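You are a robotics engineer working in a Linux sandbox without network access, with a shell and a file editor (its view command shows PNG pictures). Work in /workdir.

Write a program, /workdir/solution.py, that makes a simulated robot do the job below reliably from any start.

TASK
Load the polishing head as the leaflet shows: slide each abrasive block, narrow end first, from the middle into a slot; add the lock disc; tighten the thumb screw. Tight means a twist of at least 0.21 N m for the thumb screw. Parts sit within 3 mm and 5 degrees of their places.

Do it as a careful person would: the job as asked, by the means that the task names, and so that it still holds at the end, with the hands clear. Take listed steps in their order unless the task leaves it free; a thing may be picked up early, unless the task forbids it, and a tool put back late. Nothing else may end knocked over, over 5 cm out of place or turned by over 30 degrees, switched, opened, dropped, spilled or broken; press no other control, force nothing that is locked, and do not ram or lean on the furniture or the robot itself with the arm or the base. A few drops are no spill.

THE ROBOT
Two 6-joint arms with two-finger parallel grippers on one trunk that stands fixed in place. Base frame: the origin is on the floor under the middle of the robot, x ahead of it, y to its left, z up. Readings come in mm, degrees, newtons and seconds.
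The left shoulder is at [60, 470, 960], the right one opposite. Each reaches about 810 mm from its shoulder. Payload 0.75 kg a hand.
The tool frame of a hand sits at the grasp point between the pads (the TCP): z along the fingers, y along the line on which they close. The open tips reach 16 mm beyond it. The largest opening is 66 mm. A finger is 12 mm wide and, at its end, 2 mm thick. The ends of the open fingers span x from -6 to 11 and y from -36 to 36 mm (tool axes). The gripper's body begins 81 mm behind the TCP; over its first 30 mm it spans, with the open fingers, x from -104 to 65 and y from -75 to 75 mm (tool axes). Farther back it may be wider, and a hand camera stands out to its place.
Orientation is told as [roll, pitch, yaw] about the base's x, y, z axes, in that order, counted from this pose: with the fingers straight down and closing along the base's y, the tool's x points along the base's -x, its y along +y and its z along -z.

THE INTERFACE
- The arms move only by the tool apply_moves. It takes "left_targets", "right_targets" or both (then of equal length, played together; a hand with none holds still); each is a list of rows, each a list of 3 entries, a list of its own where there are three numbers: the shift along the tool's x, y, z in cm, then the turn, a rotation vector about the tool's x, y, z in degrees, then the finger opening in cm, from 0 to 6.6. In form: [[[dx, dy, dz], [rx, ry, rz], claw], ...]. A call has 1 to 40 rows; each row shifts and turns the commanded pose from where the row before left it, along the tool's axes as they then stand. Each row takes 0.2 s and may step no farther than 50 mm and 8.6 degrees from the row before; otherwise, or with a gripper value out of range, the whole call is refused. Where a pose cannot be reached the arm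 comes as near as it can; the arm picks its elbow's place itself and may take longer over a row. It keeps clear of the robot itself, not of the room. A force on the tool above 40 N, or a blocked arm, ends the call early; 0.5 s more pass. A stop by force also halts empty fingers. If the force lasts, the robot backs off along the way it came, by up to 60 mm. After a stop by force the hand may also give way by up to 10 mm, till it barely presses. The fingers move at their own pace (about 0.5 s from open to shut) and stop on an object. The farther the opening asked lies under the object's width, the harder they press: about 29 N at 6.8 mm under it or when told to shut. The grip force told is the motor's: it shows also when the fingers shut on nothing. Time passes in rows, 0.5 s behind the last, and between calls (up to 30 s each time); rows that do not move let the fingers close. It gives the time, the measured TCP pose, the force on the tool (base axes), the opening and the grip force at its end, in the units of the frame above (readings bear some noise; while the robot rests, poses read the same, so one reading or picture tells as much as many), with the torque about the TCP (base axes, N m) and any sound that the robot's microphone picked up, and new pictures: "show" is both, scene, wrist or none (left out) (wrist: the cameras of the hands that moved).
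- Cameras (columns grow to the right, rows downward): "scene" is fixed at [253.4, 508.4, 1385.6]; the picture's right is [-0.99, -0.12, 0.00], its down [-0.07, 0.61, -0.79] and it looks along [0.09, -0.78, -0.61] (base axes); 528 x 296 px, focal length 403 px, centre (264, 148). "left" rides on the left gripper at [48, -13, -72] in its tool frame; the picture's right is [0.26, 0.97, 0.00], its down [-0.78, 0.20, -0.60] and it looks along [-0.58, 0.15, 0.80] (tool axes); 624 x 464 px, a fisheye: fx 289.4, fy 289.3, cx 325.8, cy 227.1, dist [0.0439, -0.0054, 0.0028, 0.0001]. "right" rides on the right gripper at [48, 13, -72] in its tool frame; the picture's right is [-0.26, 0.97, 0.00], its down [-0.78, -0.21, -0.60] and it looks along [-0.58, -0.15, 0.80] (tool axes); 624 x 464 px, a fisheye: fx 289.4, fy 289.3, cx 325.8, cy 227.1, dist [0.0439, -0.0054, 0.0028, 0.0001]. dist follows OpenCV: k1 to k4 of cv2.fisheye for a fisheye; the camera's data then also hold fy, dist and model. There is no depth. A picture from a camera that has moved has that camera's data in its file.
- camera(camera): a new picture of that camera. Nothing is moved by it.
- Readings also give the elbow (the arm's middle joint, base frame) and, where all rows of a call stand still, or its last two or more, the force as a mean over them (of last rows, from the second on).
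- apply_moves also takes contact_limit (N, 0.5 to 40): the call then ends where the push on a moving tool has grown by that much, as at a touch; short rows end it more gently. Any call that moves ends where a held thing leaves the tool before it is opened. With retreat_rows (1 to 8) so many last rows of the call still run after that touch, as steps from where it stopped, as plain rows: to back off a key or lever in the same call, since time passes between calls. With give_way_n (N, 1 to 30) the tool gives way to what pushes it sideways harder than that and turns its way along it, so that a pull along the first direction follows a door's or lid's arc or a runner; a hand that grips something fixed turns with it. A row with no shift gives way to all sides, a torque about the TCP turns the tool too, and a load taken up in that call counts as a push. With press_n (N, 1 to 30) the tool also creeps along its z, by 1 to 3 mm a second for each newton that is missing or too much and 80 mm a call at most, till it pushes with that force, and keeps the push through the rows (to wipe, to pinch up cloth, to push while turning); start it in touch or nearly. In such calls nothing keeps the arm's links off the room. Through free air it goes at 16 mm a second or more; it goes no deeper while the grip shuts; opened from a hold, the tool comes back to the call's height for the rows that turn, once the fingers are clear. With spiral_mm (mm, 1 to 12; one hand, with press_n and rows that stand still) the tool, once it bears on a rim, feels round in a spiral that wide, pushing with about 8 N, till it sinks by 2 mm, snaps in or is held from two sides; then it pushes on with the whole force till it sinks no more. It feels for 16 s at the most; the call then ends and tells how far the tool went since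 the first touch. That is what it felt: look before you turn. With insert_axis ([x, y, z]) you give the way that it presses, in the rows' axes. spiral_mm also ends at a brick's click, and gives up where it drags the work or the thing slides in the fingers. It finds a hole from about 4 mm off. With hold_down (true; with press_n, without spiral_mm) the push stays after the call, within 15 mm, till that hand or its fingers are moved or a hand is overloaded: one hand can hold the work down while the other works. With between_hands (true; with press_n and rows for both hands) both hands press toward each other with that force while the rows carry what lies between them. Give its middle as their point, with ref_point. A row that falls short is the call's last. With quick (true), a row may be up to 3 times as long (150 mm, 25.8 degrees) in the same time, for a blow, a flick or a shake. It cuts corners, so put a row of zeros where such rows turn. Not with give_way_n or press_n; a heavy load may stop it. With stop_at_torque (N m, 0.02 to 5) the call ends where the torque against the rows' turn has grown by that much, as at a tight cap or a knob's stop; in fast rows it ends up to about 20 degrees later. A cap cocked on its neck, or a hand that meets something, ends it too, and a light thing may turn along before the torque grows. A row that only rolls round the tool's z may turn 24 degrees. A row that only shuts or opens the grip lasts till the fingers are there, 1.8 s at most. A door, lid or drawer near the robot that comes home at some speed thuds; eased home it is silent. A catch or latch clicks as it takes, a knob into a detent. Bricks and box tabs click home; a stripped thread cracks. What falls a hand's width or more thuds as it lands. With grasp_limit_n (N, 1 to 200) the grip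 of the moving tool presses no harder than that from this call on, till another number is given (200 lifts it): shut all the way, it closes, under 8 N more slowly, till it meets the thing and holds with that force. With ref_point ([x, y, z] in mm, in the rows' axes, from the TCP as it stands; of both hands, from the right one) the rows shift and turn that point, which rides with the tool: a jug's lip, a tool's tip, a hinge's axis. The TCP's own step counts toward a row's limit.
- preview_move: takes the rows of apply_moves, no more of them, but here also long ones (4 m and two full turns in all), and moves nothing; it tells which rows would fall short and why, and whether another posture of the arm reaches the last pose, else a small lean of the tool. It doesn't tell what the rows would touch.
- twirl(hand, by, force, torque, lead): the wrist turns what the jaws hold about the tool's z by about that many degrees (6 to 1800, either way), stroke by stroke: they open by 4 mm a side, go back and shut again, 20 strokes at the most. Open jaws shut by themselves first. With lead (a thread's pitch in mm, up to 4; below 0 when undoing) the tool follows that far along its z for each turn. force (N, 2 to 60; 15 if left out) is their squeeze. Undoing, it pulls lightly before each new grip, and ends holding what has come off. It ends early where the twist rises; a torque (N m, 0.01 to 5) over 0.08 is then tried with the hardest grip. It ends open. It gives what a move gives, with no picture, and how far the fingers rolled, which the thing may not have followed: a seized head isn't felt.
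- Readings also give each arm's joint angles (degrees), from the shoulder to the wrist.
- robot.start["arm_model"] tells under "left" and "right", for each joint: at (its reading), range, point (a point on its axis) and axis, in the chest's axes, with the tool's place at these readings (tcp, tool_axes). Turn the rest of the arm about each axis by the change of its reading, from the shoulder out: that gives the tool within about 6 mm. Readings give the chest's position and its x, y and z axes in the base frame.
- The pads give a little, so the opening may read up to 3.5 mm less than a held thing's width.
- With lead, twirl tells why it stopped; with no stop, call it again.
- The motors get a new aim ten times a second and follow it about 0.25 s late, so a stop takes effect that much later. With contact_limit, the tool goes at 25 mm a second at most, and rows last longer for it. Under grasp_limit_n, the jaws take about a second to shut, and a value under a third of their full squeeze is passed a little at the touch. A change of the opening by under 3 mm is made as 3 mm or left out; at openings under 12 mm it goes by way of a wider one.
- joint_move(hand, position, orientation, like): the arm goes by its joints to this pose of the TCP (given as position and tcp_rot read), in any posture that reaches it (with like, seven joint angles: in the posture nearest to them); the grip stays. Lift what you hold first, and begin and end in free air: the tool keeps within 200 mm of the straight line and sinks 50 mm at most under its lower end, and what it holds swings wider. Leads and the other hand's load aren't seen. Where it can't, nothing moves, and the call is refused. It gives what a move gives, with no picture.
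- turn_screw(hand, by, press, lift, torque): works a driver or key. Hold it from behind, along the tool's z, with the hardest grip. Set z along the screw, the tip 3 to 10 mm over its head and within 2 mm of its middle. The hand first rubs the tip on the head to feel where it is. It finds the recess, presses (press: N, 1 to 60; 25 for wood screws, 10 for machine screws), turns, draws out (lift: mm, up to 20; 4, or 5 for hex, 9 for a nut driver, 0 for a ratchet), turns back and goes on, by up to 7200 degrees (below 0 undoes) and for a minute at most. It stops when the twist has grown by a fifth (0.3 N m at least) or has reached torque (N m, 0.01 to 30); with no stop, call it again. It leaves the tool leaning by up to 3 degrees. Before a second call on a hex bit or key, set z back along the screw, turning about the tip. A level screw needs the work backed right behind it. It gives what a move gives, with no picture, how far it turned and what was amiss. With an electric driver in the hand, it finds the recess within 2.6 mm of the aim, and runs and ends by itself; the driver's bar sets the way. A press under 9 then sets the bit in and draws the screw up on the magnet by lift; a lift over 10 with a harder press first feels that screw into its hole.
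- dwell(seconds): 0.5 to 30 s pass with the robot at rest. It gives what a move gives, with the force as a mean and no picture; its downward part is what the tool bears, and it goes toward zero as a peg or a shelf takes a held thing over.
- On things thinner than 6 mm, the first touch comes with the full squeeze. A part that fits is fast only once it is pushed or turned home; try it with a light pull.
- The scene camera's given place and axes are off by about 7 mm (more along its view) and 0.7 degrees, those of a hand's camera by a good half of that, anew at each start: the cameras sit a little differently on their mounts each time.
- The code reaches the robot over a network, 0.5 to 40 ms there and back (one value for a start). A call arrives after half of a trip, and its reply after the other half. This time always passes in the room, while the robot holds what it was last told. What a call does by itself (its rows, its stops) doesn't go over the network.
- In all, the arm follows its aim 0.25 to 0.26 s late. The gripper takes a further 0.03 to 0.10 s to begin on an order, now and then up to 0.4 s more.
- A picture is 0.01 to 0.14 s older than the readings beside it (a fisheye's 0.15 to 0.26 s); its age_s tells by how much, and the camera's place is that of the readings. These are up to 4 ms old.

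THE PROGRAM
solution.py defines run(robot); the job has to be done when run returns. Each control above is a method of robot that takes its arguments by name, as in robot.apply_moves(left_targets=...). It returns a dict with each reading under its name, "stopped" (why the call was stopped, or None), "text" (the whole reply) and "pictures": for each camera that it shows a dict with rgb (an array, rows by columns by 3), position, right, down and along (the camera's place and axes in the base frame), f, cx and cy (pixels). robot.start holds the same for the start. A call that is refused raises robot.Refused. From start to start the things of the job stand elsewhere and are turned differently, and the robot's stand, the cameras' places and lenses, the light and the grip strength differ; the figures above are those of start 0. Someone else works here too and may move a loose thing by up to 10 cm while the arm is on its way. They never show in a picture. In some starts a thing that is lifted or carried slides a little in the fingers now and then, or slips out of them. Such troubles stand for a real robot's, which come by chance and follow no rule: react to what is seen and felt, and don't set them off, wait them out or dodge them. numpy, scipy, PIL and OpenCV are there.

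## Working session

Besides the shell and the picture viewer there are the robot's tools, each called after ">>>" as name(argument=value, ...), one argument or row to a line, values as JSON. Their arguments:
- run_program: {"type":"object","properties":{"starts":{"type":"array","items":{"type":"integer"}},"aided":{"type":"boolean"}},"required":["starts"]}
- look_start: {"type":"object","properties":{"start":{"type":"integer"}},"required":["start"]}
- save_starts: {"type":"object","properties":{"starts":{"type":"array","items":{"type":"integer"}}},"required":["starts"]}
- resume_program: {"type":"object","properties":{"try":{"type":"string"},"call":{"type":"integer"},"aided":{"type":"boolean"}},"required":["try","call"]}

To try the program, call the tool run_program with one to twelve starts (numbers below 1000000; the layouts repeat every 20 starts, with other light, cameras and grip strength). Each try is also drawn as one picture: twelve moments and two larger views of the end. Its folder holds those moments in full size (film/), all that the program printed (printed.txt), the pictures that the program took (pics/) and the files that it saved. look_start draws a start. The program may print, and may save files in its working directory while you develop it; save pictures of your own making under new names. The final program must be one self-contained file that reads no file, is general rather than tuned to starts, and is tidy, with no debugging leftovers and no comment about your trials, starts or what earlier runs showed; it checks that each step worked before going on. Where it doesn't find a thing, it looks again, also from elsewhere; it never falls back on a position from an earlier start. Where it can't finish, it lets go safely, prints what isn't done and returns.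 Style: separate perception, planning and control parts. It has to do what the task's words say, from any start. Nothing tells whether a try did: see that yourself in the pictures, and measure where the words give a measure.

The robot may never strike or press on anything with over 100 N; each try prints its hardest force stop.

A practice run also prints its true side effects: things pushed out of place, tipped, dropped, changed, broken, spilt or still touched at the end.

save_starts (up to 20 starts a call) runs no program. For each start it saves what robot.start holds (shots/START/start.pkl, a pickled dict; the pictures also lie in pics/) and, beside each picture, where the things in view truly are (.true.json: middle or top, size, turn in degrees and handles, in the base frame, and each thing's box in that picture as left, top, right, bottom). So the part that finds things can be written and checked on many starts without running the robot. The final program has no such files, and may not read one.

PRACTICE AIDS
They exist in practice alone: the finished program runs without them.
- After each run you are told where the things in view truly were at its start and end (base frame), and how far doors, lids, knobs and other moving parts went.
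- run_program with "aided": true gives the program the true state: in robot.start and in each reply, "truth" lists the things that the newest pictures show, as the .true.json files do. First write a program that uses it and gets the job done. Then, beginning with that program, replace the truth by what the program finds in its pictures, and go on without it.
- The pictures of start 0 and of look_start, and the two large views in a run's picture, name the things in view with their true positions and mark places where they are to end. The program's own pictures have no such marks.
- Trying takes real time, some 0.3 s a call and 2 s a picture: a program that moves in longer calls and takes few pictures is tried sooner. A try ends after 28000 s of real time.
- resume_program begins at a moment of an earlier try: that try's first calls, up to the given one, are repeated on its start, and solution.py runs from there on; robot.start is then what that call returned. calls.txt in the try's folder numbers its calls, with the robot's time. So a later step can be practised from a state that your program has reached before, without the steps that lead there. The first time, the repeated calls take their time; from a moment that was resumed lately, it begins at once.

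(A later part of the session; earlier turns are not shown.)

```bash
cd /workdir && ls -la . src dev && wc -l src/*.py && cat src/a_geometry.py src/b_shapes.py
```

```text
.:
total 128
drwxr-xr-x  8 agent agent  4096 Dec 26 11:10 .
drwxr-xr-x 22 root  root   4096 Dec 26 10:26 ..
drwxr-xr-x  2 agent agent  4096 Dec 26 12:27 dev
drwxr-xr-x  4 agent agent  4096 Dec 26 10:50 pics
drwxr-xr-x 17 agent agent  4096 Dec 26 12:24 runs
drwxr-xr-x 22 agent agent  4096 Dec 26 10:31 shots
-rw-r--r--  1 agent agent 97207 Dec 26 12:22 solution.py
drwxr-xr-x  2 agent agent  4096 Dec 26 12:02 src
drwxr-xr-x  3 agent agent  4096 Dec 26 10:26 start0

dev:
total 124020
drwxr-xr-x 2 agent agent      4096 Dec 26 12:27 .
drwxr-xr-x 8 agent agent      4096 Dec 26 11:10 ..
-rw-r--r-- 1 agent agent      3106 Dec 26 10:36 base.py
-rwxr-xr-x 1 agent agent       149 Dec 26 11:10 build.sh
-rw-r--r-- 1 agent agent      2204 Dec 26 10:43 c1.py
-rw-r--r-- 1 agent agent      3557 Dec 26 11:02 c10.py
-rw-r--r-- 1 agent agent      4004 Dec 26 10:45 c2.py
-rw-r--r-- 1 agent agent      1901 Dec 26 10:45 c3.py
-rw-r--r-- 1 agent agent       759 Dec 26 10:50 c4.py
-rw-r--r-- 1 agent agent      1008 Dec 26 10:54 c5.py
-rw-r--r-- 1 agent agent      1296 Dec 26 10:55 c6.py
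-rw-r--r-- 1 agent agent      3577 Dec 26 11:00 c7.py
-rw-r--r-- 1 agent agent      1214 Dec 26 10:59 c8.py
-rw-r--r-- 1 agent agent      1213 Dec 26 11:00 c9.py
-rw-r--r-- 1 agent agent      5078 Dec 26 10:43 calib.py
-rw-r--r-- 1 agent agent      1341 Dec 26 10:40 cam.py
-rw-r--r-- 1 agent agent      5113 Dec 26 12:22 dbg.py
-rw-r--r-- 1 agent agent      1078 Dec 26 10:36 exp1.py
-rw-r--r-- 1 agent agent      1470 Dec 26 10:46 exp2.py
-rw-r--r-- 1 agent agent       951 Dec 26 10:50 exp3.py
-rw-r--r-- 1 agent agent      3344 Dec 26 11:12 exp4.py
-rw-r--r-- 1 agent agent       792 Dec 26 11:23 exp5.py
-rw-r--r-- 1 agent agent      3272 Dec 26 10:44 head_fit.pkl
-rw-r--r-- 1 agent agent      1042 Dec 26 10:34 mont.py
-rwxr-xr-x 1 agent agent       272 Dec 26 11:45 resume.sh
-rw-r--r-- 1 agent agent     61905 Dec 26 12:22 sol.py
-rw-r--r-- 1 agent agent     29098 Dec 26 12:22 state.py
-rw-r--r-- 1 agent agent       765 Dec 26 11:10 t1.py
-rw-r--r-- 1 agent agent       293 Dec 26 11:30 t10.py
-rw-r--r-- 1 agent agent       915 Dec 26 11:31 t11.py
-rw-r--r-- 1 agent agent      1170 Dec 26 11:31 t12.py
-rw-r--r-- 1 agent agent       659 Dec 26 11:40 t13.py
-rw-r--r-- 1 agent agent       435 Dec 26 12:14 t14.py
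-rw-r--r-- 1 agent agent       198 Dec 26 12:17 t15.py
-rw-r--r-- 1 agent agent       917 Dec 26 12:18 t16.py
-rw-r--r-- 1 agent agent      1949 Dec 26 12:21 t17.py
-rw-r--r-- 1 agent agent       519 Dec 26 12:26 t18.py
-rw-r--r-- 1 agent agent      2257 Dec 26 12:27 t19.py
-rw-r--r-- 1 agent agent      1082 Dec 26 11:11 t2.py
-rw-r--r-- 1 agent agent     11032 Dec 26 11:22 t3.pkl
-rw-r--r-- 1 agent agent       737 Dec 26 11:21 t3.py
-rw-r--r-- 1 agent agent       783 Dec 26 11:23 t4.pkl
-rw-r--r-- 1 agent agent       615 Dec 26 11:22 t4.py
-rw-r--r-- 1 agent agent       725 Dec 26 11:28 t5.py
-rw-r--r-- 1 agent agent       997 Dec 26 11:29 t6.py
-rw-r--r-- 1 agent agent       443 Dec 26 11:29 t7.py
-rw-r--r-- 1 agent agent       887 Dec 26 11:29 t8.py
-rw-r--r-- 1 agent agent 126673477 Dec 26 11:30 t9.pkl
-rw-r--r-- 1 agent agent      1017 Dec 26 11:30 t9.py
-rw-r--r-- 1 agent agent      1091 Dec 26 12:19 tr1.py
-rw-r--r-- 1 agent agent       932 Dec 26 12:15 tr2.py
-rw-r--r-- 1 agent agent       704 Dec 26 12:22 trace.py
-rw-r--r-- 1 agent agent      2205 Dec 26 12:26 util.py

src:
total 80
drwxr-xr-x 2 agent agent  4096 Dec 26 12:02 .
drwxr-xr-x 8 agent agent  4096 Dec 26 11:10 ..
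-rw-r--r-- 1 agent agent  2330 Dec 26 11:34 a_geometry.py
-rw-r--r-- 1 agent agent  7363 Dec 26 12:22 b_shapes.py
-rw-r--r-- 1 agent agent  2103 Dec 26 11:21 c_kinematics.py
-rw-r--r-- 1 agent agent 19604 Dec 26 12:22 d_perception.py
-rw-r--r-- 1 agent agent  9860 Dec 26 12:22 f_planning.py
-rw-r--r-- 1 agent agent  7876 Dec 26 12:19 g_control.py
-rw-r--r-- 1 agent agent 12769 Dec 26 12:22 h_job.py
   80 src/a_geometry.py
  163 src/b_shapes.py
   45 src/c_kinematics.py
  388 src/d_perception.py
  201 src/f_planning.py
  186 src/g_control.py
  279 src/h_job.py
 1342 total
"""Load the polishing head: six abrasive blocks, the lock disc, the thumb screw.

The right arm does the assembly. The left arm brings over what the right one cannot reach.
Both find everything with their hand cameras, by fitting models of the parts to edges.

Lengths are in mm and angles in degrees. A pose is a 4x4 matrix, in the base frame unless its
name says otherwise. A part's own frame has its origin under its middle and z up. The tool
frame used here has the axes of the TCP and its origin between the fingertips.
"""
from dataclasses import dataclass
from functools import lru_cache
from itertools import product

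import cv2
import numpy as np
from scipy.optimize import least_squares
from scipy.spatial.transform import Rotation

# ======================================================================================
# Geometry
# ======================================================================================

inv = np.linalg.inv
norm = np.linalg.norm
DOWN = np.diag([-1.0, 1.0, -1.0, 1.0])


def shift(x=0.0, y=0.0, z=0.0):
    pose = np.eye(4)
    pose[:3, 3] = x, y, z
    return pose


def turn(axis, angle):
    i, j = {"x": (1, 2), "y": (2, 0), "z": (0, 1)}[axis]
    pose = np.eye(4)
    pose[i, i] = pose[j, j] = np.cos(np.radians(angle))
    pose[j, i] = np.sin(np.radians(angle))
    pose[i, j] = -pose[j, i]
    return pose


def nudge(step):
    """Pose from a shift and a rotation vector."""
    pose = shift(*step[:3])
    pose[:3, :3] = Rotation.from_rotvec(np.array(step[3:], float), degrees=True).as_matrix()
    return pose


def step_between(a, b):
    """Shift and rotation vector that lead from pose a to pose b, in the axes of a."""
    pose = inv(a) @ b
    return np.r_[pose[:3, 3], Rotation.from_matrix(pose[:3, :3]).as_rotvec(degrees=True)]


def carry(pose, points):
    return np.asarray(points) @ pose[:3, :3].T + pose[:3, 3]


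def unit(vectors):
    return vectors / (norm(vectors, axis=-1, keepdims=True) + 1e-12)


def wrap(angle, period=360.0):
    return (angle + period / 2) % period - period / 2


def yaw_of(pose):
    return np.degrees(np.arctan2(pose[1, 0], pose[0, 0]))


def tilt_of(pose):
    return np.degrees(np.arccos(np.clip(pose[2, 2], -1, 1)))


def apart(a, b):
    """Distance between two poses as seen from above."""
    return norm(a[:2, 3] - b[:2, 3])


# ======================================================================================
# Models of the parts and the hand
# ======================================================================================

LIGHT, DARK, GREEN, WARM, SHADED = range(5)
COLOURS = np.array([[0.5, 0, 0], [0, 0, 0], [0.4, 3, 0], [0.5, 0, 3], [-0.5, 0, 3]])  # bright, green, warm


class Solid:
    """Convex body between two level polygons whose sides are parallel."""

    def __init__(self, outline, bottom, top, colour, top_outline=None, pose=np.eye(4)):
        low = np.array(outline, float)
        high = low if top_outline is None else np.array(top_outline, float)
        if cv2.contourArea(low.astype(np.float32), oriented=True) < 0:
            low, high = low[::-1], high[::-1]
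        n = len(low)
        low, high = np.c_[low, np.full(n, bottom)], np.c_[high, np.full(n, top)]
        sides = unit(np.cross(np.roll(low, -1, 0) - low, high - low))
        self.colour = colour
        self.corners = carry(pose, np.vstack([low, high]))
        self.normals = np.vstack([sides, [0, 0, -1], [0, 0, 1]]) @ pose[:3, :3].T
        self.offsets = (self.corners @ self.normals.T).max(0)
        self.edges = [edge for i in range(n) for edge in (
            (i, (i + 1) % n, i, n), (n + i, n + (i + 1) % n, i, n + 1), (i, n + i, i, (i - 1) % n))]


class Shape:
    """Union of solids, with points sampled along their edges."""

    def __init__(self, solids, spacing=2.0):
        self.solids = solids
        self.normals = np.vstack([s.normals for s in solids])
        self.offsets = np.concatenate([s.offsets for s in solids])
        self.starts = np.cumsum([0] + [len(s.normals) for s in solids[:-1]])
        self.colours = np.array([s.colour for s in solids])
        rows = []
        for solid in solids:
            for a, b, one, other in solid.edges:
                start, span = solid.corners[a], solid.corners[b] - solid.corners[a]
                count = round(norm(span) / spacing)
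                rows += [(start + span * (i + 0.5) / count, unit(span), solid.normals[one],
                          solid.normals[other]) for i in range(count)]
        self.points, self.tangents, self.one_face, self.other_face = np.array(rows).swapaxes(0, 1)

    def cast(self, origin, rays):
        """Distance to, and colour of, the first solid along each ray."""
        slope = (self.normals @ rays.T).astype(np.float32) + 1e-9
        reach = (self.offsets - self.normals @ origin).astype(np.float32)[:, None] / slope
        enter = np.maximum.reduceat(np.where(slope < 0, reach, -np.inf), self.starts)
        leave = np.minimum.reduceat(np.where(slope < 0, np.inf, reach), self.starts)
        depth = np.where((0 < enter) & (enter < leave), enter, np.inf)
        return depth.min(0), self.colours[depth.argmin(0)]

    def distance(self, points):
        """Lower bound of each point's distance to the shape; negative inside."""
        return np.maximum.reduceat(self.normals @ points.T - self.offsets[:, None], self.starts).min(0)


def circle(radius, corners):
    angles = np.linspace(0, 2 * np.pi, corners, endpoint=False)
    return radius * np.c_[np.cos(angles), np.sin(angles)]


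def rectangle(x0, x1, y0, y1):
    return np.array([[x0, y0], [x1, y0], [x1, y1], [x0, y1]])


PLATE_HEIGHT = 44.0
PLATE_RADIUS = 100.0
RAIL_HEIGHT = 8.5
SEAT_RADIUS = 67.0
HUB_HEIGHT = 18.5
HOLDER_HEIGHT = 28.0
KNOB_HEIGHT = 16.5
SHANK_LENGTH = 25.0
FULL_OPENING = 66.0


def in_slot(angle, radius, height=0.0):
    return turn("z", angle) @ shift(radius, 0, height)


def block_solids(pose=np.eye(4)):
    """A block's narrow end points along x."""
    body = rectangle(-21, 21, -10.7, 10.7)
    foot = [[-22, -17.8], [20, -15], [22, -13.6], [22, 13.6], [20, 15], [-22, 17.8]]
    return [Solid(body, 11, 40, GREEN, pose=pose), Solid(body, 5.3, 11, DARK, pose=pose),
            Solid(foot, 0, 5.3, DARK, pose=pose)]


@lru_cache
def head_shape(filled=()):
    """The head with blocks in the slots at these angles. Its frame lies on its plate, with x along a slot."""
    solids = [Solid(circle(PLATE_RADIUS, 48), -10, 0, LIGHT), Solid(circle(4.45, 12), -1, 0.05, DARK)]
    wall = np.array([[46.5, 18.8], [89.5, 16.0], [89.5, 22.8], [46.5, 24.7]])
    lip = np.array([[46.5, 16.25], [55.5, 12.0], [89.5, 12.0], [89.5, 22.8], [46.5, 24.7]])
    for angle in range(0, 360, 60):
        slot = turn("z", angle)
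        solids.append(Solid(rectangle(89.5, 93.5, -15, 15), 0, RAIL_HEIGHT, DARK, pose=slot))
        for side in (1, -1):
            solids.append(Solid(wall * [1, side], 0, 5.8, DARK, pose=slot))
            solids.append(Solid(lip * [1, side], 5.8, RAIL_HEIGHT, DARK, pose=slot))
    for angle in filled:
        solids += block_solids(in_slot(angle, SEAT_RADIUS))
    return Shape(solids, 4.0)


def finger_shape(opening):
    """Envelope of both fingers in the tool frame."""
    solids = []
    for side in ([1, 1], [1, -1]):
        def section(x0, x1, y0, y1):
            return rectangle(x0, x1, opening / 2 + y0, opening / 2 + y1) * side
        solids.append(Solid(section(-23, 15.5, 4, 24), -48, 0.5, DARK,
                            top_outline=section(-5.5, 5.5, 0, 3)))
        solids.append(Solid(section(-40, 27, -4, 34), -84, -46, DARK,
                            top_outline=section(-23, 24, 1, 26)))
    return Shape(solids, 8.0)


def finger_edges(opening):
    """Points and tangents of the finger edges that a hand camera sees against the background."""
    points, tangents = [], []
    for side in (1, -1):
        y = side * opening / 2
        far, near = (-4.88, y, 0), (4.88, y + side * 2.35, 0)
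        for start, run, stations, sense in ((far, (-0.359, side * 0.0995, -1), range(2, 60, 2), 1),
                                            (far, (1, 0, 0), range(1, 10), -1),
                                            (near, (0.203, side * 0.428, -1), range(2, 48, 2), -1)):
            points += [start + np.multiply(run, s) for s in stations]
            tangents += [np.multiply(run, side * sense)] * len(stations)
    return np.array(points), unit(np.array(tangents))


HEAD = head_shape()
BLOCK = Shape(block_solids(), 1.5)
DISC = Shape([Solid(circle(42.3, 64), 0, 6.9, SHADED), Solid(circle(42.3, 64), 6.9, 7, WARM),
              Solid(circle(16, 32), 7, HUB_HEIGHT - 0.1, SHADED),
              Solid(circle(16, 32), HUB_HEIGHT - 0.1, HUB_HEIGHT, WARM)])
WOOD = Solid(rectangle(-25, 25, -25, 25), 0, HOLDER_HEIGHT, WARM)
FULL_HOLDER = Shape([WOOD, Solid(circle(16, 32), HOLDER_HEIGHT, HOLDER_HEIGHT + KNOB_HEIGHT, DARK)])
EMPTY_HOLDER = Shape([WOOD])
SCREW = Shape([Solid(circle(16, 32), 0, KNOB_HEIGHT, DARK), Solid(circle(4, 12), -SHANK_LENGTH, 0, LIGHT)])


@dataclass(frozen=True)
class Kind:
    """A kind of loose part. The first solid of its shape is the coloured one."""
    name: str
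    shape: Shape
    tone: tuple      # greenness and warmth, and how far they may be off
    period: float    # turn after which its coloured solid looks the same; 0 if it is round
    radius: float
    count: int = 1


BLOCKS = Kind("abrasive block", BLOCK, (0.5, -0.05, 0.3), 180, 28, 6)
DISCS = Kind("lock disc", DISC, (0.34, 0.6, 0.25), 0, 43)
FULL_HOLDERS = Kind("holder with the thumb screw", FULL_HOLDER, (0.0, 0.5, 0.22), 90, 35)
EMPTY_HOLDERS = Kind("screw holder", EMPTY_HOLDER, (0.0, 0.5, 0.22), 90, 35)
```

```bash
cd /workdir && cat src/c_kinematics.py src/d_perception.py
```

```text
# ======================================================================================
# Arm kinematics
# ======================================================================================

TCP_IN_TOOL = shift(-3.4, 0, -16.6)


class Chain:
    """Kinematics of one arm, for its six joints from the shoulder out."""

    AXES = "zyyzyz"
    LINKS = [shift(), shift(60, 0, 300), shift(z=300), shift(), shift(), shift(z=199.7) @ inv(TCP_IN_TOOL)]
    LOW = np.array([-170, -100, 27, -170, 12, -169])
    HIGH = np.array([170, 67.5, 170, 170, 121, 169])

    def __init__(self, hand):
        self.shoulder = np.array([60.0, 470.0 if hand == "left" else -470.0, 960.0])

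    def frames(self, joints):
        frames = [shift(*self.shoulder)]
        for axis, angle, link in zip(self.AXES, joints, self.LINKS):
            frames.append(frames[-1] @ turn(axis, angle) @ link)
        return frames

    def forward(self, joints):
        return self.frames(joints)[-1]

    def jacobian(self, joints):
        """Motion of the tool about the base's origin for a degree of each joint."""
        frames = np.array(self.frames(joints)[:-1])
        axes = np.array([frame[:3, "xyz".index(axis)] for frame, axis in zip(frames, self.AXES)])
        return np.c_[np.radians(np.cross(frames[:, :3, 3], axes)), axes].T

    def inverse(self, tool):
        """Joint angles with the elbow up; the arm is stretched where the pose is too far."""
        x, y, z = (tool @ inv(self.LINKS[-1]))[:3, 3] - self.shoulder
        upper, fore, kink = np.hypot(60, 300), 300.0, np.arctan2(60, 300)
        bend = np.arccos(np.clip((x * x + y * y + z * z - upper ** 2 - fore ** 2) / (2 * upper * fore), -1, 1))
        rise = np.arctan2(np.hypot(x, y), z) - np.arctan2(fore * np.sin(bend), upper + fore * np.cos(bend))
        arm = np.degrees([np.arctan2(y, x), rise - kink, bend + kink])
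        w = (turn("z", arm[0]) @ turn("y", arm[1] + arm[2])).T @ tool
        wrist = np.arctan2(w[1, 2], w[0, 2]), np.arccos(np.clip(w[2, 2], -1, 1)), np.arctan2(w[2, 1], -w[2, 0])
        return np.r_[arm, np.degrees(wrist)]


# ======================================================================================
# Perception
# ======================================================================================

class Lens:
    """Fisheye projection of a hand camera, and its colour balance."""

    def __init__(self, picture):
        self.focal = np.array([picture["f"], picture["fy"]])
        self.centre = np.array([picture["cx"], picture["cy"]])
        self.terms = np.r_[np.array(picture["dist"])[::-1], 1]
        self.size = np.array(picture["rgb"].shape[1::-1])
        pixels = picture["rgb"].reshape(-1, 3).astype(np.float32)
        brightness = pixels.mean(1)
        pixels = pixels[brightness > 0.45 * np.percentile(brightness, 90)]
        self.white = np.median(pixels / pixels.mean(1, keepdims=True), 0) * np.median(pixels)

    def project(self, points):
        radius = norm(points[..., :2], axis=-1) + 1e-9
        angle = np.arctan2(radius, points[..., 2])
        scale = angle * np.polyval(self.terms, angle ** 2) / radius
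        return points[..., :2] * scale[..., None] * self.focal + self.centre

    def rays(self, pixels):
        flat = (pixels - self.centre) / self.focal
        angle = radius = norm(flat, axis=-1, keepdims=True)
        for _ in range(5):
            angle = radius / np.polyval(self.terms, angle ** 2)
        return np.concatenate([unit(flat) * np.sin(angle), np.cos(angle)], -1)

    def covers(self, pixels):
        inside = ((pixels > 4) & (pixels < self.size - 5)).all(-1)
        return inside & (norm(pixels - self.centre, axis=-1) < 295)

    def channels(self, rgb):
        """Brightness, greenness and warmth, with grey of the usual brightness at (1, 0, 0)."""
        mix = np.array([[1 / 3, 1 / 3, 1 / 3], [-1, 2, -1], [1, 0, -1]]) / self.white
        return cv2.GaussianBlur((rgb @ mix.T).astype(np.float32), (0, 0), 0.7)


def sample(image, pixels):
    return cv2.remap(image, pixels.astype(np.float32), None, cv2.INTER_LINEAR)


def seek_edges(channels, pixels, normals, contrasts, span):
    """Offset and strength of the best step in colour along each normal, within span pixels."""
    offsets = np.arange(-span - 1, span + 1.1, 0.5)
    line = pixels[:, None] + offsets[:, None] * normals[:, None]
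    along = (normals[:, ::-1] * [-1, 1])[:, None]
    profile = (sum(sample(channels, line + k * along) for k in (-1, 0, 1)) * contrasts[:, None]).sum(-1) / 3
    slope, offsets = profile[:, 2:] - profile[:, :-2], offsets[1:-1]
    best = (slope * np.exp(-0.5 * (offsets / span) ** 2)).argmax(1).clip(1, len(offsets) - 2)
    before, peak, after = (slope[np.arange(len(best)), best + k] for k in (-1, 0, 1))
    fraction = np.clip(0.5 * (before - after) / np.minimum(before - 2 * peak + after, -1e-9), -1, 1)
    strength = np.where(peak >= np.maximum(before, after), np.clip(peak / 0.06, 0, 1), 0)
    return offsets[best] + 0.5 * fraction, strength


def edge_normals(project, points, tangents):
    pixels = project(points)
    return pixels, unit(project(points + 0.1 * tangents) - pixels)[:, ::-1] * [-1, 1]


def find_mount(lens, hand, pictures, opening):
    """Pose of a hand's camera in its tool frame, from the outline of the fingers."""
    side = 1 if hand == "right" else -1
    axes = [[-0.2545 * side, -0.7758, -0.5774], [0.9671, -0.2045 * side, -0.1516 * side], [0, -0.597, 0.8023]]
    mount = TCP_IN_TOOL @ shift(48.4, 12.8 * side, -72.4)
    mount[:3, :3] = Rotation.from_matrix(axes).as_matrix()
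    channels = np.mean([lens.channels(picture["rgb"]) for picture in pictures], 0)
    points, tangents = finger_edges(opening)
    points, tangents = carry(inv(mount), points), tangents @ mount[:3, :3]
    _, normals = edge_normals(lens.project, points, tangents)
    smooth = cv2.GaussianBlur(np.log(channels[..., 0] + 0.08), (0, 0), 2)
    gradient = np.dstack(np.gradient(smooth)[::-1])
    places = np.mgrid[-9:9:27j, -9:9:27j, -20:20:21j].reshape(3, -1).T
    slopes = (sample(gradient, lens.project(points[::2] - places[:, None])) * normals[::2]).sum(-1)
    place = places[np.clip(slopes, -0.05, 0.1).mean(1).argmax()]
    for span in (5, 3, 2):
        pixels = lens.project(points - place)
        offsets, strength = seek_edges(channels, pixels, normals, np.eye(3)[:1], span)
        place = least_squares(lambda p: strength * (((lens.project(points - p) - pixels) * normals).sum(1) - offsets),
                              place, loss="cauchy", f_scale=span / 4).x
    return mount @ shift(*place)


@dataclass
class Fit:
    pose: np.ndarray
    score: float
    count: int


class View:
    """One picture of a hand camera. Bodies are pairs of a shape and its pose."""

    def __init__(self, lens, picture, tool, mount, opening):
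        self.lens, self.tool, self.camera = lens, tool, tool @ mount
        self.channels = lens.channels(picture["rgb"])
        self.fingers = (finger_shape(opening), tool)

    def project(self, points):
        return self.lens.project(carry(inv(self.camera), points))

    def rays(self, pixels):
        return self.lens.rays(pixels) @ self.camera[:3, :3].T

    def cast(self, bodies, pixels):
        """Distance and colour that the bodies should show at these pixels."""
        rays = self.rays(pixels)
        depth, colour = np.full(len(rays), np.inf), np.full(len(rays), LIGHT)
        for shape, pose in [self.fingers, *bodies]:
            distance, found = shape.cast(carry(inv(pose), self.camera[:3, 3]), rays @ pose[:3, :3])
            colour = np.where(distance < depth, found, colour)
            depth = np.minimum(distance, depth)
        return depth, colour

    def usable(self, pixels):
        """Whether pixels lie in the picture and clear of the gripper's body."""
        return self.lens.covers(pixels) & (self.rays(pixels) @ self.tool[:3, 2] > 0.25)

    def open_area(self, bodies, level):
        """Mask of the picture: 1 where neither the hand nor a body hides what stands on a level."""
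        width, height = self.lens.size
        pixels = np.mgrid[2:width:4, 2:height:4].T.astype(float)
        depth = self.cast(bodies, pixels.reshape(-1, 2))[0].reshape(pixels.shape[:2])
        hit = self.camera[2, 3] + np.minimum(depth, 1e4) * self.rays(pixels)[..., 2]
        mask = self.usable(pixels) & (hit < level + RAIL_HEIGHT + 3)
        return cv2.resize(cv2.erode(mask.astype(np.float32), None), (width, height))

    def outline(self, shape, pose, others):
        """Edge points of a shape that should show, and the step in colour across each."""
        sight = carry(inv(pose), self.camera[:3, 3]) - shape.points
        facing = ((sight * shape.one_face).sum(1) > 0) | ((sight * shape.other_face).sum(1) > 0)
        pixels, normals = edge_normals(lambda p: self.project(carry(pose, p)), shape.points, shape.tangents)
        index = np.flatnonzero(facing & self.usable(pixels))
        bodies = [(shape, pose), *others]
        index = index[self.cast(bodies, pixels[index])[0] > norm(sight[index], axis=1) - 0.4]
        across = pixels[index] + np.array([-2, -0.2, 0.2, 2])[:, None, None] * normals[index]
        far_back, back, front, far_front = self.cast(bodies, across.reshape(-1, 2))[1].reshape(4, -1)
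        clean = (back == far_back) & (front == far_front) & (back != front)
        return index[clean], unit(COLOURS[front] - COLOURS[back])[clean]

    def fit(self, shape, guess, spread, others=(), spans=(10, 6, 4, 2.5, 2), frame=np.eye(4)):
        """Fit a shape to the edges. Spread is how far the guess may be off in the axes of frame."""
        firmness = np.kron(np.eye(2), (inv(frame) @ guess)[:3, :3]) / np.array(spread)[:, None]
        pose, prior = guess, firmness.T @ firmness
        for stage, span in enumerate(spans):
            if stage % 2 == 0:
                index, contrasts = self.outline(shape, pose, others)
                points = shape.points[index]
                if len(index) < 8:
                    return Fit(guess, 0.0, 0)

            def pixels_at(trial):
                return self.project(carry(trial, points))

            pixels, normals = edge_normals(lambda p: self.project(carry(pose, p)), points, shape.tangents[index])
            offsets, strength = seek_edges(self.channels, pixels, normals, contrasts, span)
            slopes = np.array([((pixels_at(pose @ nudge(0.01 * axis)) - pixels) * normals).sum(1) / 0.01
                               for axis in np.eye(6)]).T
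            misses = offsets
            for _ in range(4):
                weights = strength ** 2 / (1 + (1.7 * misses / span) ** 2) ** 2 / max(1.0, span / 3) ** 2
                step = np.linalg.solve(slopes.T * weights @ slopes + prior,
                                       slopes.T * weights @ misses - prior @ step_between(guess, pose))
                pose = pose @ nudge(step)
                misses = offsets - ((pixels_at(pose) - pixels) * normals).sum(1)
        return Fit(pose, float(np.mean(strength * np.exp(-0.5 * misses ** 2))), len(index))

    def from_above(self, image, centre, radius, cell):
        """An image laid on the level plane through centre, with x across and y down the rows."""
        ticks = np.arange(-round(radius / cell), round(radius / cell) + 1) * cell
        points = np.dstack([*np.meshgrid(ticks, ticks), np.zeros((len(ticks), len(ticks)))]) + centre
        return sample(image, self.project(points)), points

    def on_level(self, pixel, level):
        """Where a pixel's ray meets a level plane, or None if it runs too flat."""
        ray = self.rays(np.asarray(pixel, float))
        return self.camera[:3, 3] + ray * (level - self.camera[2, 3]) / ray[2] if ray[2] < -0.3 else None


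HEAD_SPREAD = (20, 20, 20, 6, 6, 6)


def find_head(view, levels, others=()):
    """Search for the star of dark rails on these levels; the best fit, or None."""
    cell, reach = 3.0, 330
    mask = view.open_area(others, min(levels))
    shade = np.log(view.channels[..., 0].clip(0) + 0.1)
    ticks = np.arange(-33, 34) * cell
    grid = np.dstack([*np.meshgrid(ticks, ticks), np.full((len(ticks), len(ticks)), RAIL_HEIGHT - 1)])
    ring = (norm(grid[..., :2], axis=-1) > 30) & (norm(grid[..., :2], axis=-1) < 96)
    stars = {}
    for yaw in range(0, 60, 5):
        rails = HEAD.distance(carry(turn("z", -yaw), grid.reshape(-1, 3))).reshape(ring.shape) < 0
        stars[yaw] = (ring * (rails[ring].mean() - rails)).astype(np.float32)
    guesses = []
    for level in levels:
        centre = view.on_level(view.lens.centre + [0, -60], level + RAIL_HEIGHT)
        if centre is None:
            continue
        plan, points = view.from_above(np.dstack([shade * mask, mask]), centre, reach, cell)
        wide = cv2.GaussianBlur(plan, (0, 0), 4)
        detail = np.clip(plan[..., 0] - plan[..., 1] * wide[..., 0] / (wide[..., 1] + 1e-3), -0.15, 0.15)
        for yaw, star in stars.items():
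            _, score, _, (column, row) = cv2.minMaxLoc(cv2.filter2D(detail, -1, star))
            guesses.append((score, shift(*points[row, column, :2], level) @ turn("z", yaw)))
    guesses.sort(key=lambda guess: -guess[0])
    fits = [view.fit(HEAD, pose, HEAD_SPREAD, others, (12, 10, 8, 6, 4, 2.5, 2)) for _, pose in guesses[:3]]
    return max((fit for fit in fits if fit.score > 0.55 and fit.count > 120), key=lambda fit: fit.score, default=None)


def tone_mask(view, kind):
    tones = view.channels[..., 1:] / (view.channels[..., :1] + 0.1)
    return norm(tones - kind.tone[:2], axis=-1) < kind.tone[2]


def silhouette(view, solid, pose, centre, cell):
    """Template of a solid as seen on the level plane through centre: positive inside, negative around."""
    eye = view.camera[:3, 3]
    sight = carry(pose, solid.corners) - eye
    outline = (eye + sight * (centre[2] - eye[2]) / sight[:, 2:] - centre)[:, :2] / cell
    half = int(np.abs(outline).max()) + 5
    inside = np.zeros((2 * half + 1, 2 * half + 1), np.float32)
    cv2.fillConvexPoly(inside, cv2.convexHull(np.round(16 * (outline + half)).astype(np.int32)), 1, shift=4)
    ring = cv2.dilate(inside, None, iterations=3) - inside
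    return 0.7 * inside / inside.sum() - 0.3 * ring / ring.sum()


def find_parts(view, kind, level, others):
    """All parts of a kind that are seen standing on a level."""
    cell, solid = 2.0, kind.shape.solids[0]
    evidence = (2 * tone_mask(view, kind).astype(np.float32) - 1) * view.open_area(others, level)
    _, _, stats, centroids = cv2.connectedComponentsWithStats((evidence > 0.5).astype(np.uint8))
    yaws, parts = np.arange(0, max(kind.period, 1), 10), []
    for area, centroid in zip(stats[1:, cv2.CC_STAT_AREA], centroids[1:]):
        centre = view.on_level(centroid, level + solid.corners[:, 2].mean())
        if area < 120 or centre is None or norm(centre - view.camera[:3, 3]) > 450:
            continue
        plan, points = view.from_above(evidence, centre, 130, cell)
        scores = np.array([cv2.filter2D(plan, -1, silhouette(
            view, solid, shift(*centre[:2], level) @ turn("z", yaw), centre, cell)) for yaw in yaws])
        scores[:, norm(points - centre, axis=-1) > 60] = 0
        while scores.max() > 0.38:
            which, row, column = np.unravel_index(scores.argmax(), scores.shape)
            scores[:, norm(points - points[row, column], axis=-1) < 25] = 0
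            part = fit_part(view, kind, shift(*points[row, column, :2], level) @ turn("z", yaws[which]), others)
            if part and all(apart(part.pose, other.pose) > 25 for other in parts):
                parts.append(part)
    return parts


@dataclass(eq=False)
class Part:
    kind: Kind
    pose: np.ndarray
    lead: float = 0.0    # for a block: how much better it has fitted this way round than the other


def fit_part(view, kind, guess, others):
    """The part that stands near a guessed pose, or None."""
    spread = (8, 8, 1.5, 0.4, 0.4, 15 if kind.period else 0.01)
    fits = sorted((view.fit(kind.shape, guess @ turn("z", yaw), spread, others, (8, 6, 4, 3, 2))
                   for yaw in ((0, 180) if kind is BLOCKS else (0,))), key=lambda fit: -fit.score)
    if fits[0].score < 0.42 or fits[0].count < 70:
        return None
    return Part(kind, fits[0].pose, fits[0].score - fits[-1].score)


def is_gone(view, part, others):
    """Whether a part's place is in plain view and shows none of its colour."""
    corners = carry(part.pose, part.kind.shape.solids[0].corners)
    points = 0.7 * corners + 0.3 * corners.mean(0)
    pixels = view.project(points)
    distances = norm(points - view.camera[:3, 3], axis=1)
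    seen = view.usable(pixels) & (view.cast(others, pixels)[0] > distances) & (distances < 400)
    columns, rows = pixels[seen].astype(int).T
    return seen.mean() > 0.7 and tone_mask(view, part.kind)[rows, columns].mean() < 0.25


def find_held(view, shape, held, others):
    """Fit of a part between the fingers, where it may have slid or swung since it was at held."""
    best = None
    for swing, slide in ((0, 0), (0, 6), (12, 2), (-12, 2), (25, 4), (-25, 4), (0, 12)):
        guess = view.tool @ shift(z=slide - 8) @ turn("y", swing) @ shift(z=8) @ held
        fit = view.fit(shape, guess, (4, 0.5, 4, 0.7, 5, 0.7), others, frame=view.tool)
        if best is None or fit.score > best.score + 0.05:
            best = fit
        if best.score > 0.6:
            break
    return best


def calibrate(chains, mounts, sightings):
    """Joint offsets and camera mounts by hand, and the head's level pose.

    A sighting is a hand, its joint readings, and the head's pose as its camera saw it.
    """
    def unpack(x):
        parts = dict(zip(chains, x[4:].reshape(-1, 9)))
        return ({hand: part[:6] for hand, part in parts.items()},
                {hand: nudge(np.r_[0, 0, 0, part[6:]]) @ mounts[hand] for hand, part in parts.items()},
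                shift(*x[:3]) @ turn("z", x[3]))

    def misses(x):
        offsets, cameras, head = unpack(x)
        steps = np.array([step_between(head, chains[hand].forward(joints + offsets[hand]) @ cameras[hand] @ seen)
                          for hand, joints, seen in sightings])
        steps[:, 5] = wrap(steps[:, 5], 60)
        return np.r_[(steps / [0.8, 0.8, 0.8, 0.2, 0.2, 0.15]).ravel(),
                     (x[4:].reshape(-1, 9) / np.r_[np.full(6, 2.0), np.full(3, 0.25)]).ravel()]

    hand, joints, seen = sightings[0]
    first = chains[hand].forward(joints) @ mounts[hand] @ seen
    start = np.r_[first[:3, 3], yaw_of(first), np.zeros(9 * len(chains))]
    return unpack(least_squares(misses, start, loss="soft_l1", f_scale=2).x)


class Scene:
    """What is known of the table: the head, what is mounted on it, and the loose parts."""

    def __init__(self, head):
        self.head = head
        self.table = head[2, 3] - PLATE_HEIGHT
        self.filled = ()     # angles of the slots with a block
        self.mounted = []    # the disc and the screw, as shapes with their poses in the head's frame
        self.parts = []
        self.kinds = [BLOCKS, DISCS, FULL_HOLDERS]
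        self.places = [head[:2, 3]]

    def of_kind(self, kind):
        return [part for part in self.parts if part.kind is kind]

    def on_head(self):
        return [(head_shape(self.filled), self.head), *((shape, self.head @ pose) for shape, pose in self.mounted)]

    def bodies(self, without=None):
        return self.on_head() + [(part.kind.shape, part.pose) for part in self.parts if part is not without]

    def see_head(self, view, held=()):
        """Fit the head anew, so that it is placed right for the arm's present posture."""
        others = self.bodies()[1:] + list(held)
        fit = view.fit(head_shape(self.filled), self.head, (4, 4, 3, 0.7, 0.7, 1), others)
        if fit.score < 0.3 or fit.count < 40:
            fit = find_head(view, [self.table + PLATE_HEIGHT], held)
            if fit is None:
                return False
            yaw = yaw_of(self.head) - yaw_of(fit.pose)
            fit.pose = fit.pose @ turn("z", yaw - wrap(yaw, 60))
        self.head = fit.pose
        return True

    def see_parts(self, view, held=()):
        """Add the loose parts that a view shows, and forget those that have left their places."""
        fixed = [*self.on_head(), *held]
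        for kind in self.kinds:
            found = find_parts(view, kind, self.table, fixed)
            if kind in (BLOCKS, DISCS):
                found += [part for part in find_parts(view, kind, self.head[2, 3], fixed)
                          if apart(part.pose, self.head) < PLATE_RADIUS]
            missed = self.of_kind(kind)
            for part in found:
                known = [old for old in missed if kind.count == 1 or apart(old.pose, part.pose) < 32]
                if known:
                    missed.remove(known[0])
                    self.merge(known[0], part)
                else:
                    self.parts.append(part)
                if apart(part.pose, self.head) > PLATE_RADIUS:
                    self.places.append(part.pose[:2, 3])
            for part in missed:
                if is_gone(view, part, self.bodies(part) + list(held)):
                    self.parts.remove(part)

    @staticmethod
    def merge(old, new):
        yaw = yaw_of(old.pose) - yaw_of(new.pose)
        rest = wrap(yaw, old.kind.period or 1e-6)
        if old.kind is not BLOCKS:
            old.pose = new.pose @ turn("z", yaw - rest)
            return
        lead = new.lead
        if apart(old.pose, new.pose) < 12 and abs(rest) < 12:
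            lead += old.lead if abs(wrap(yaw)) < 90 else -old.lead
        old.pose, old.lead = new.pose @ turn("z", 0 if lead >= 0 else 180), abs(lead)
```

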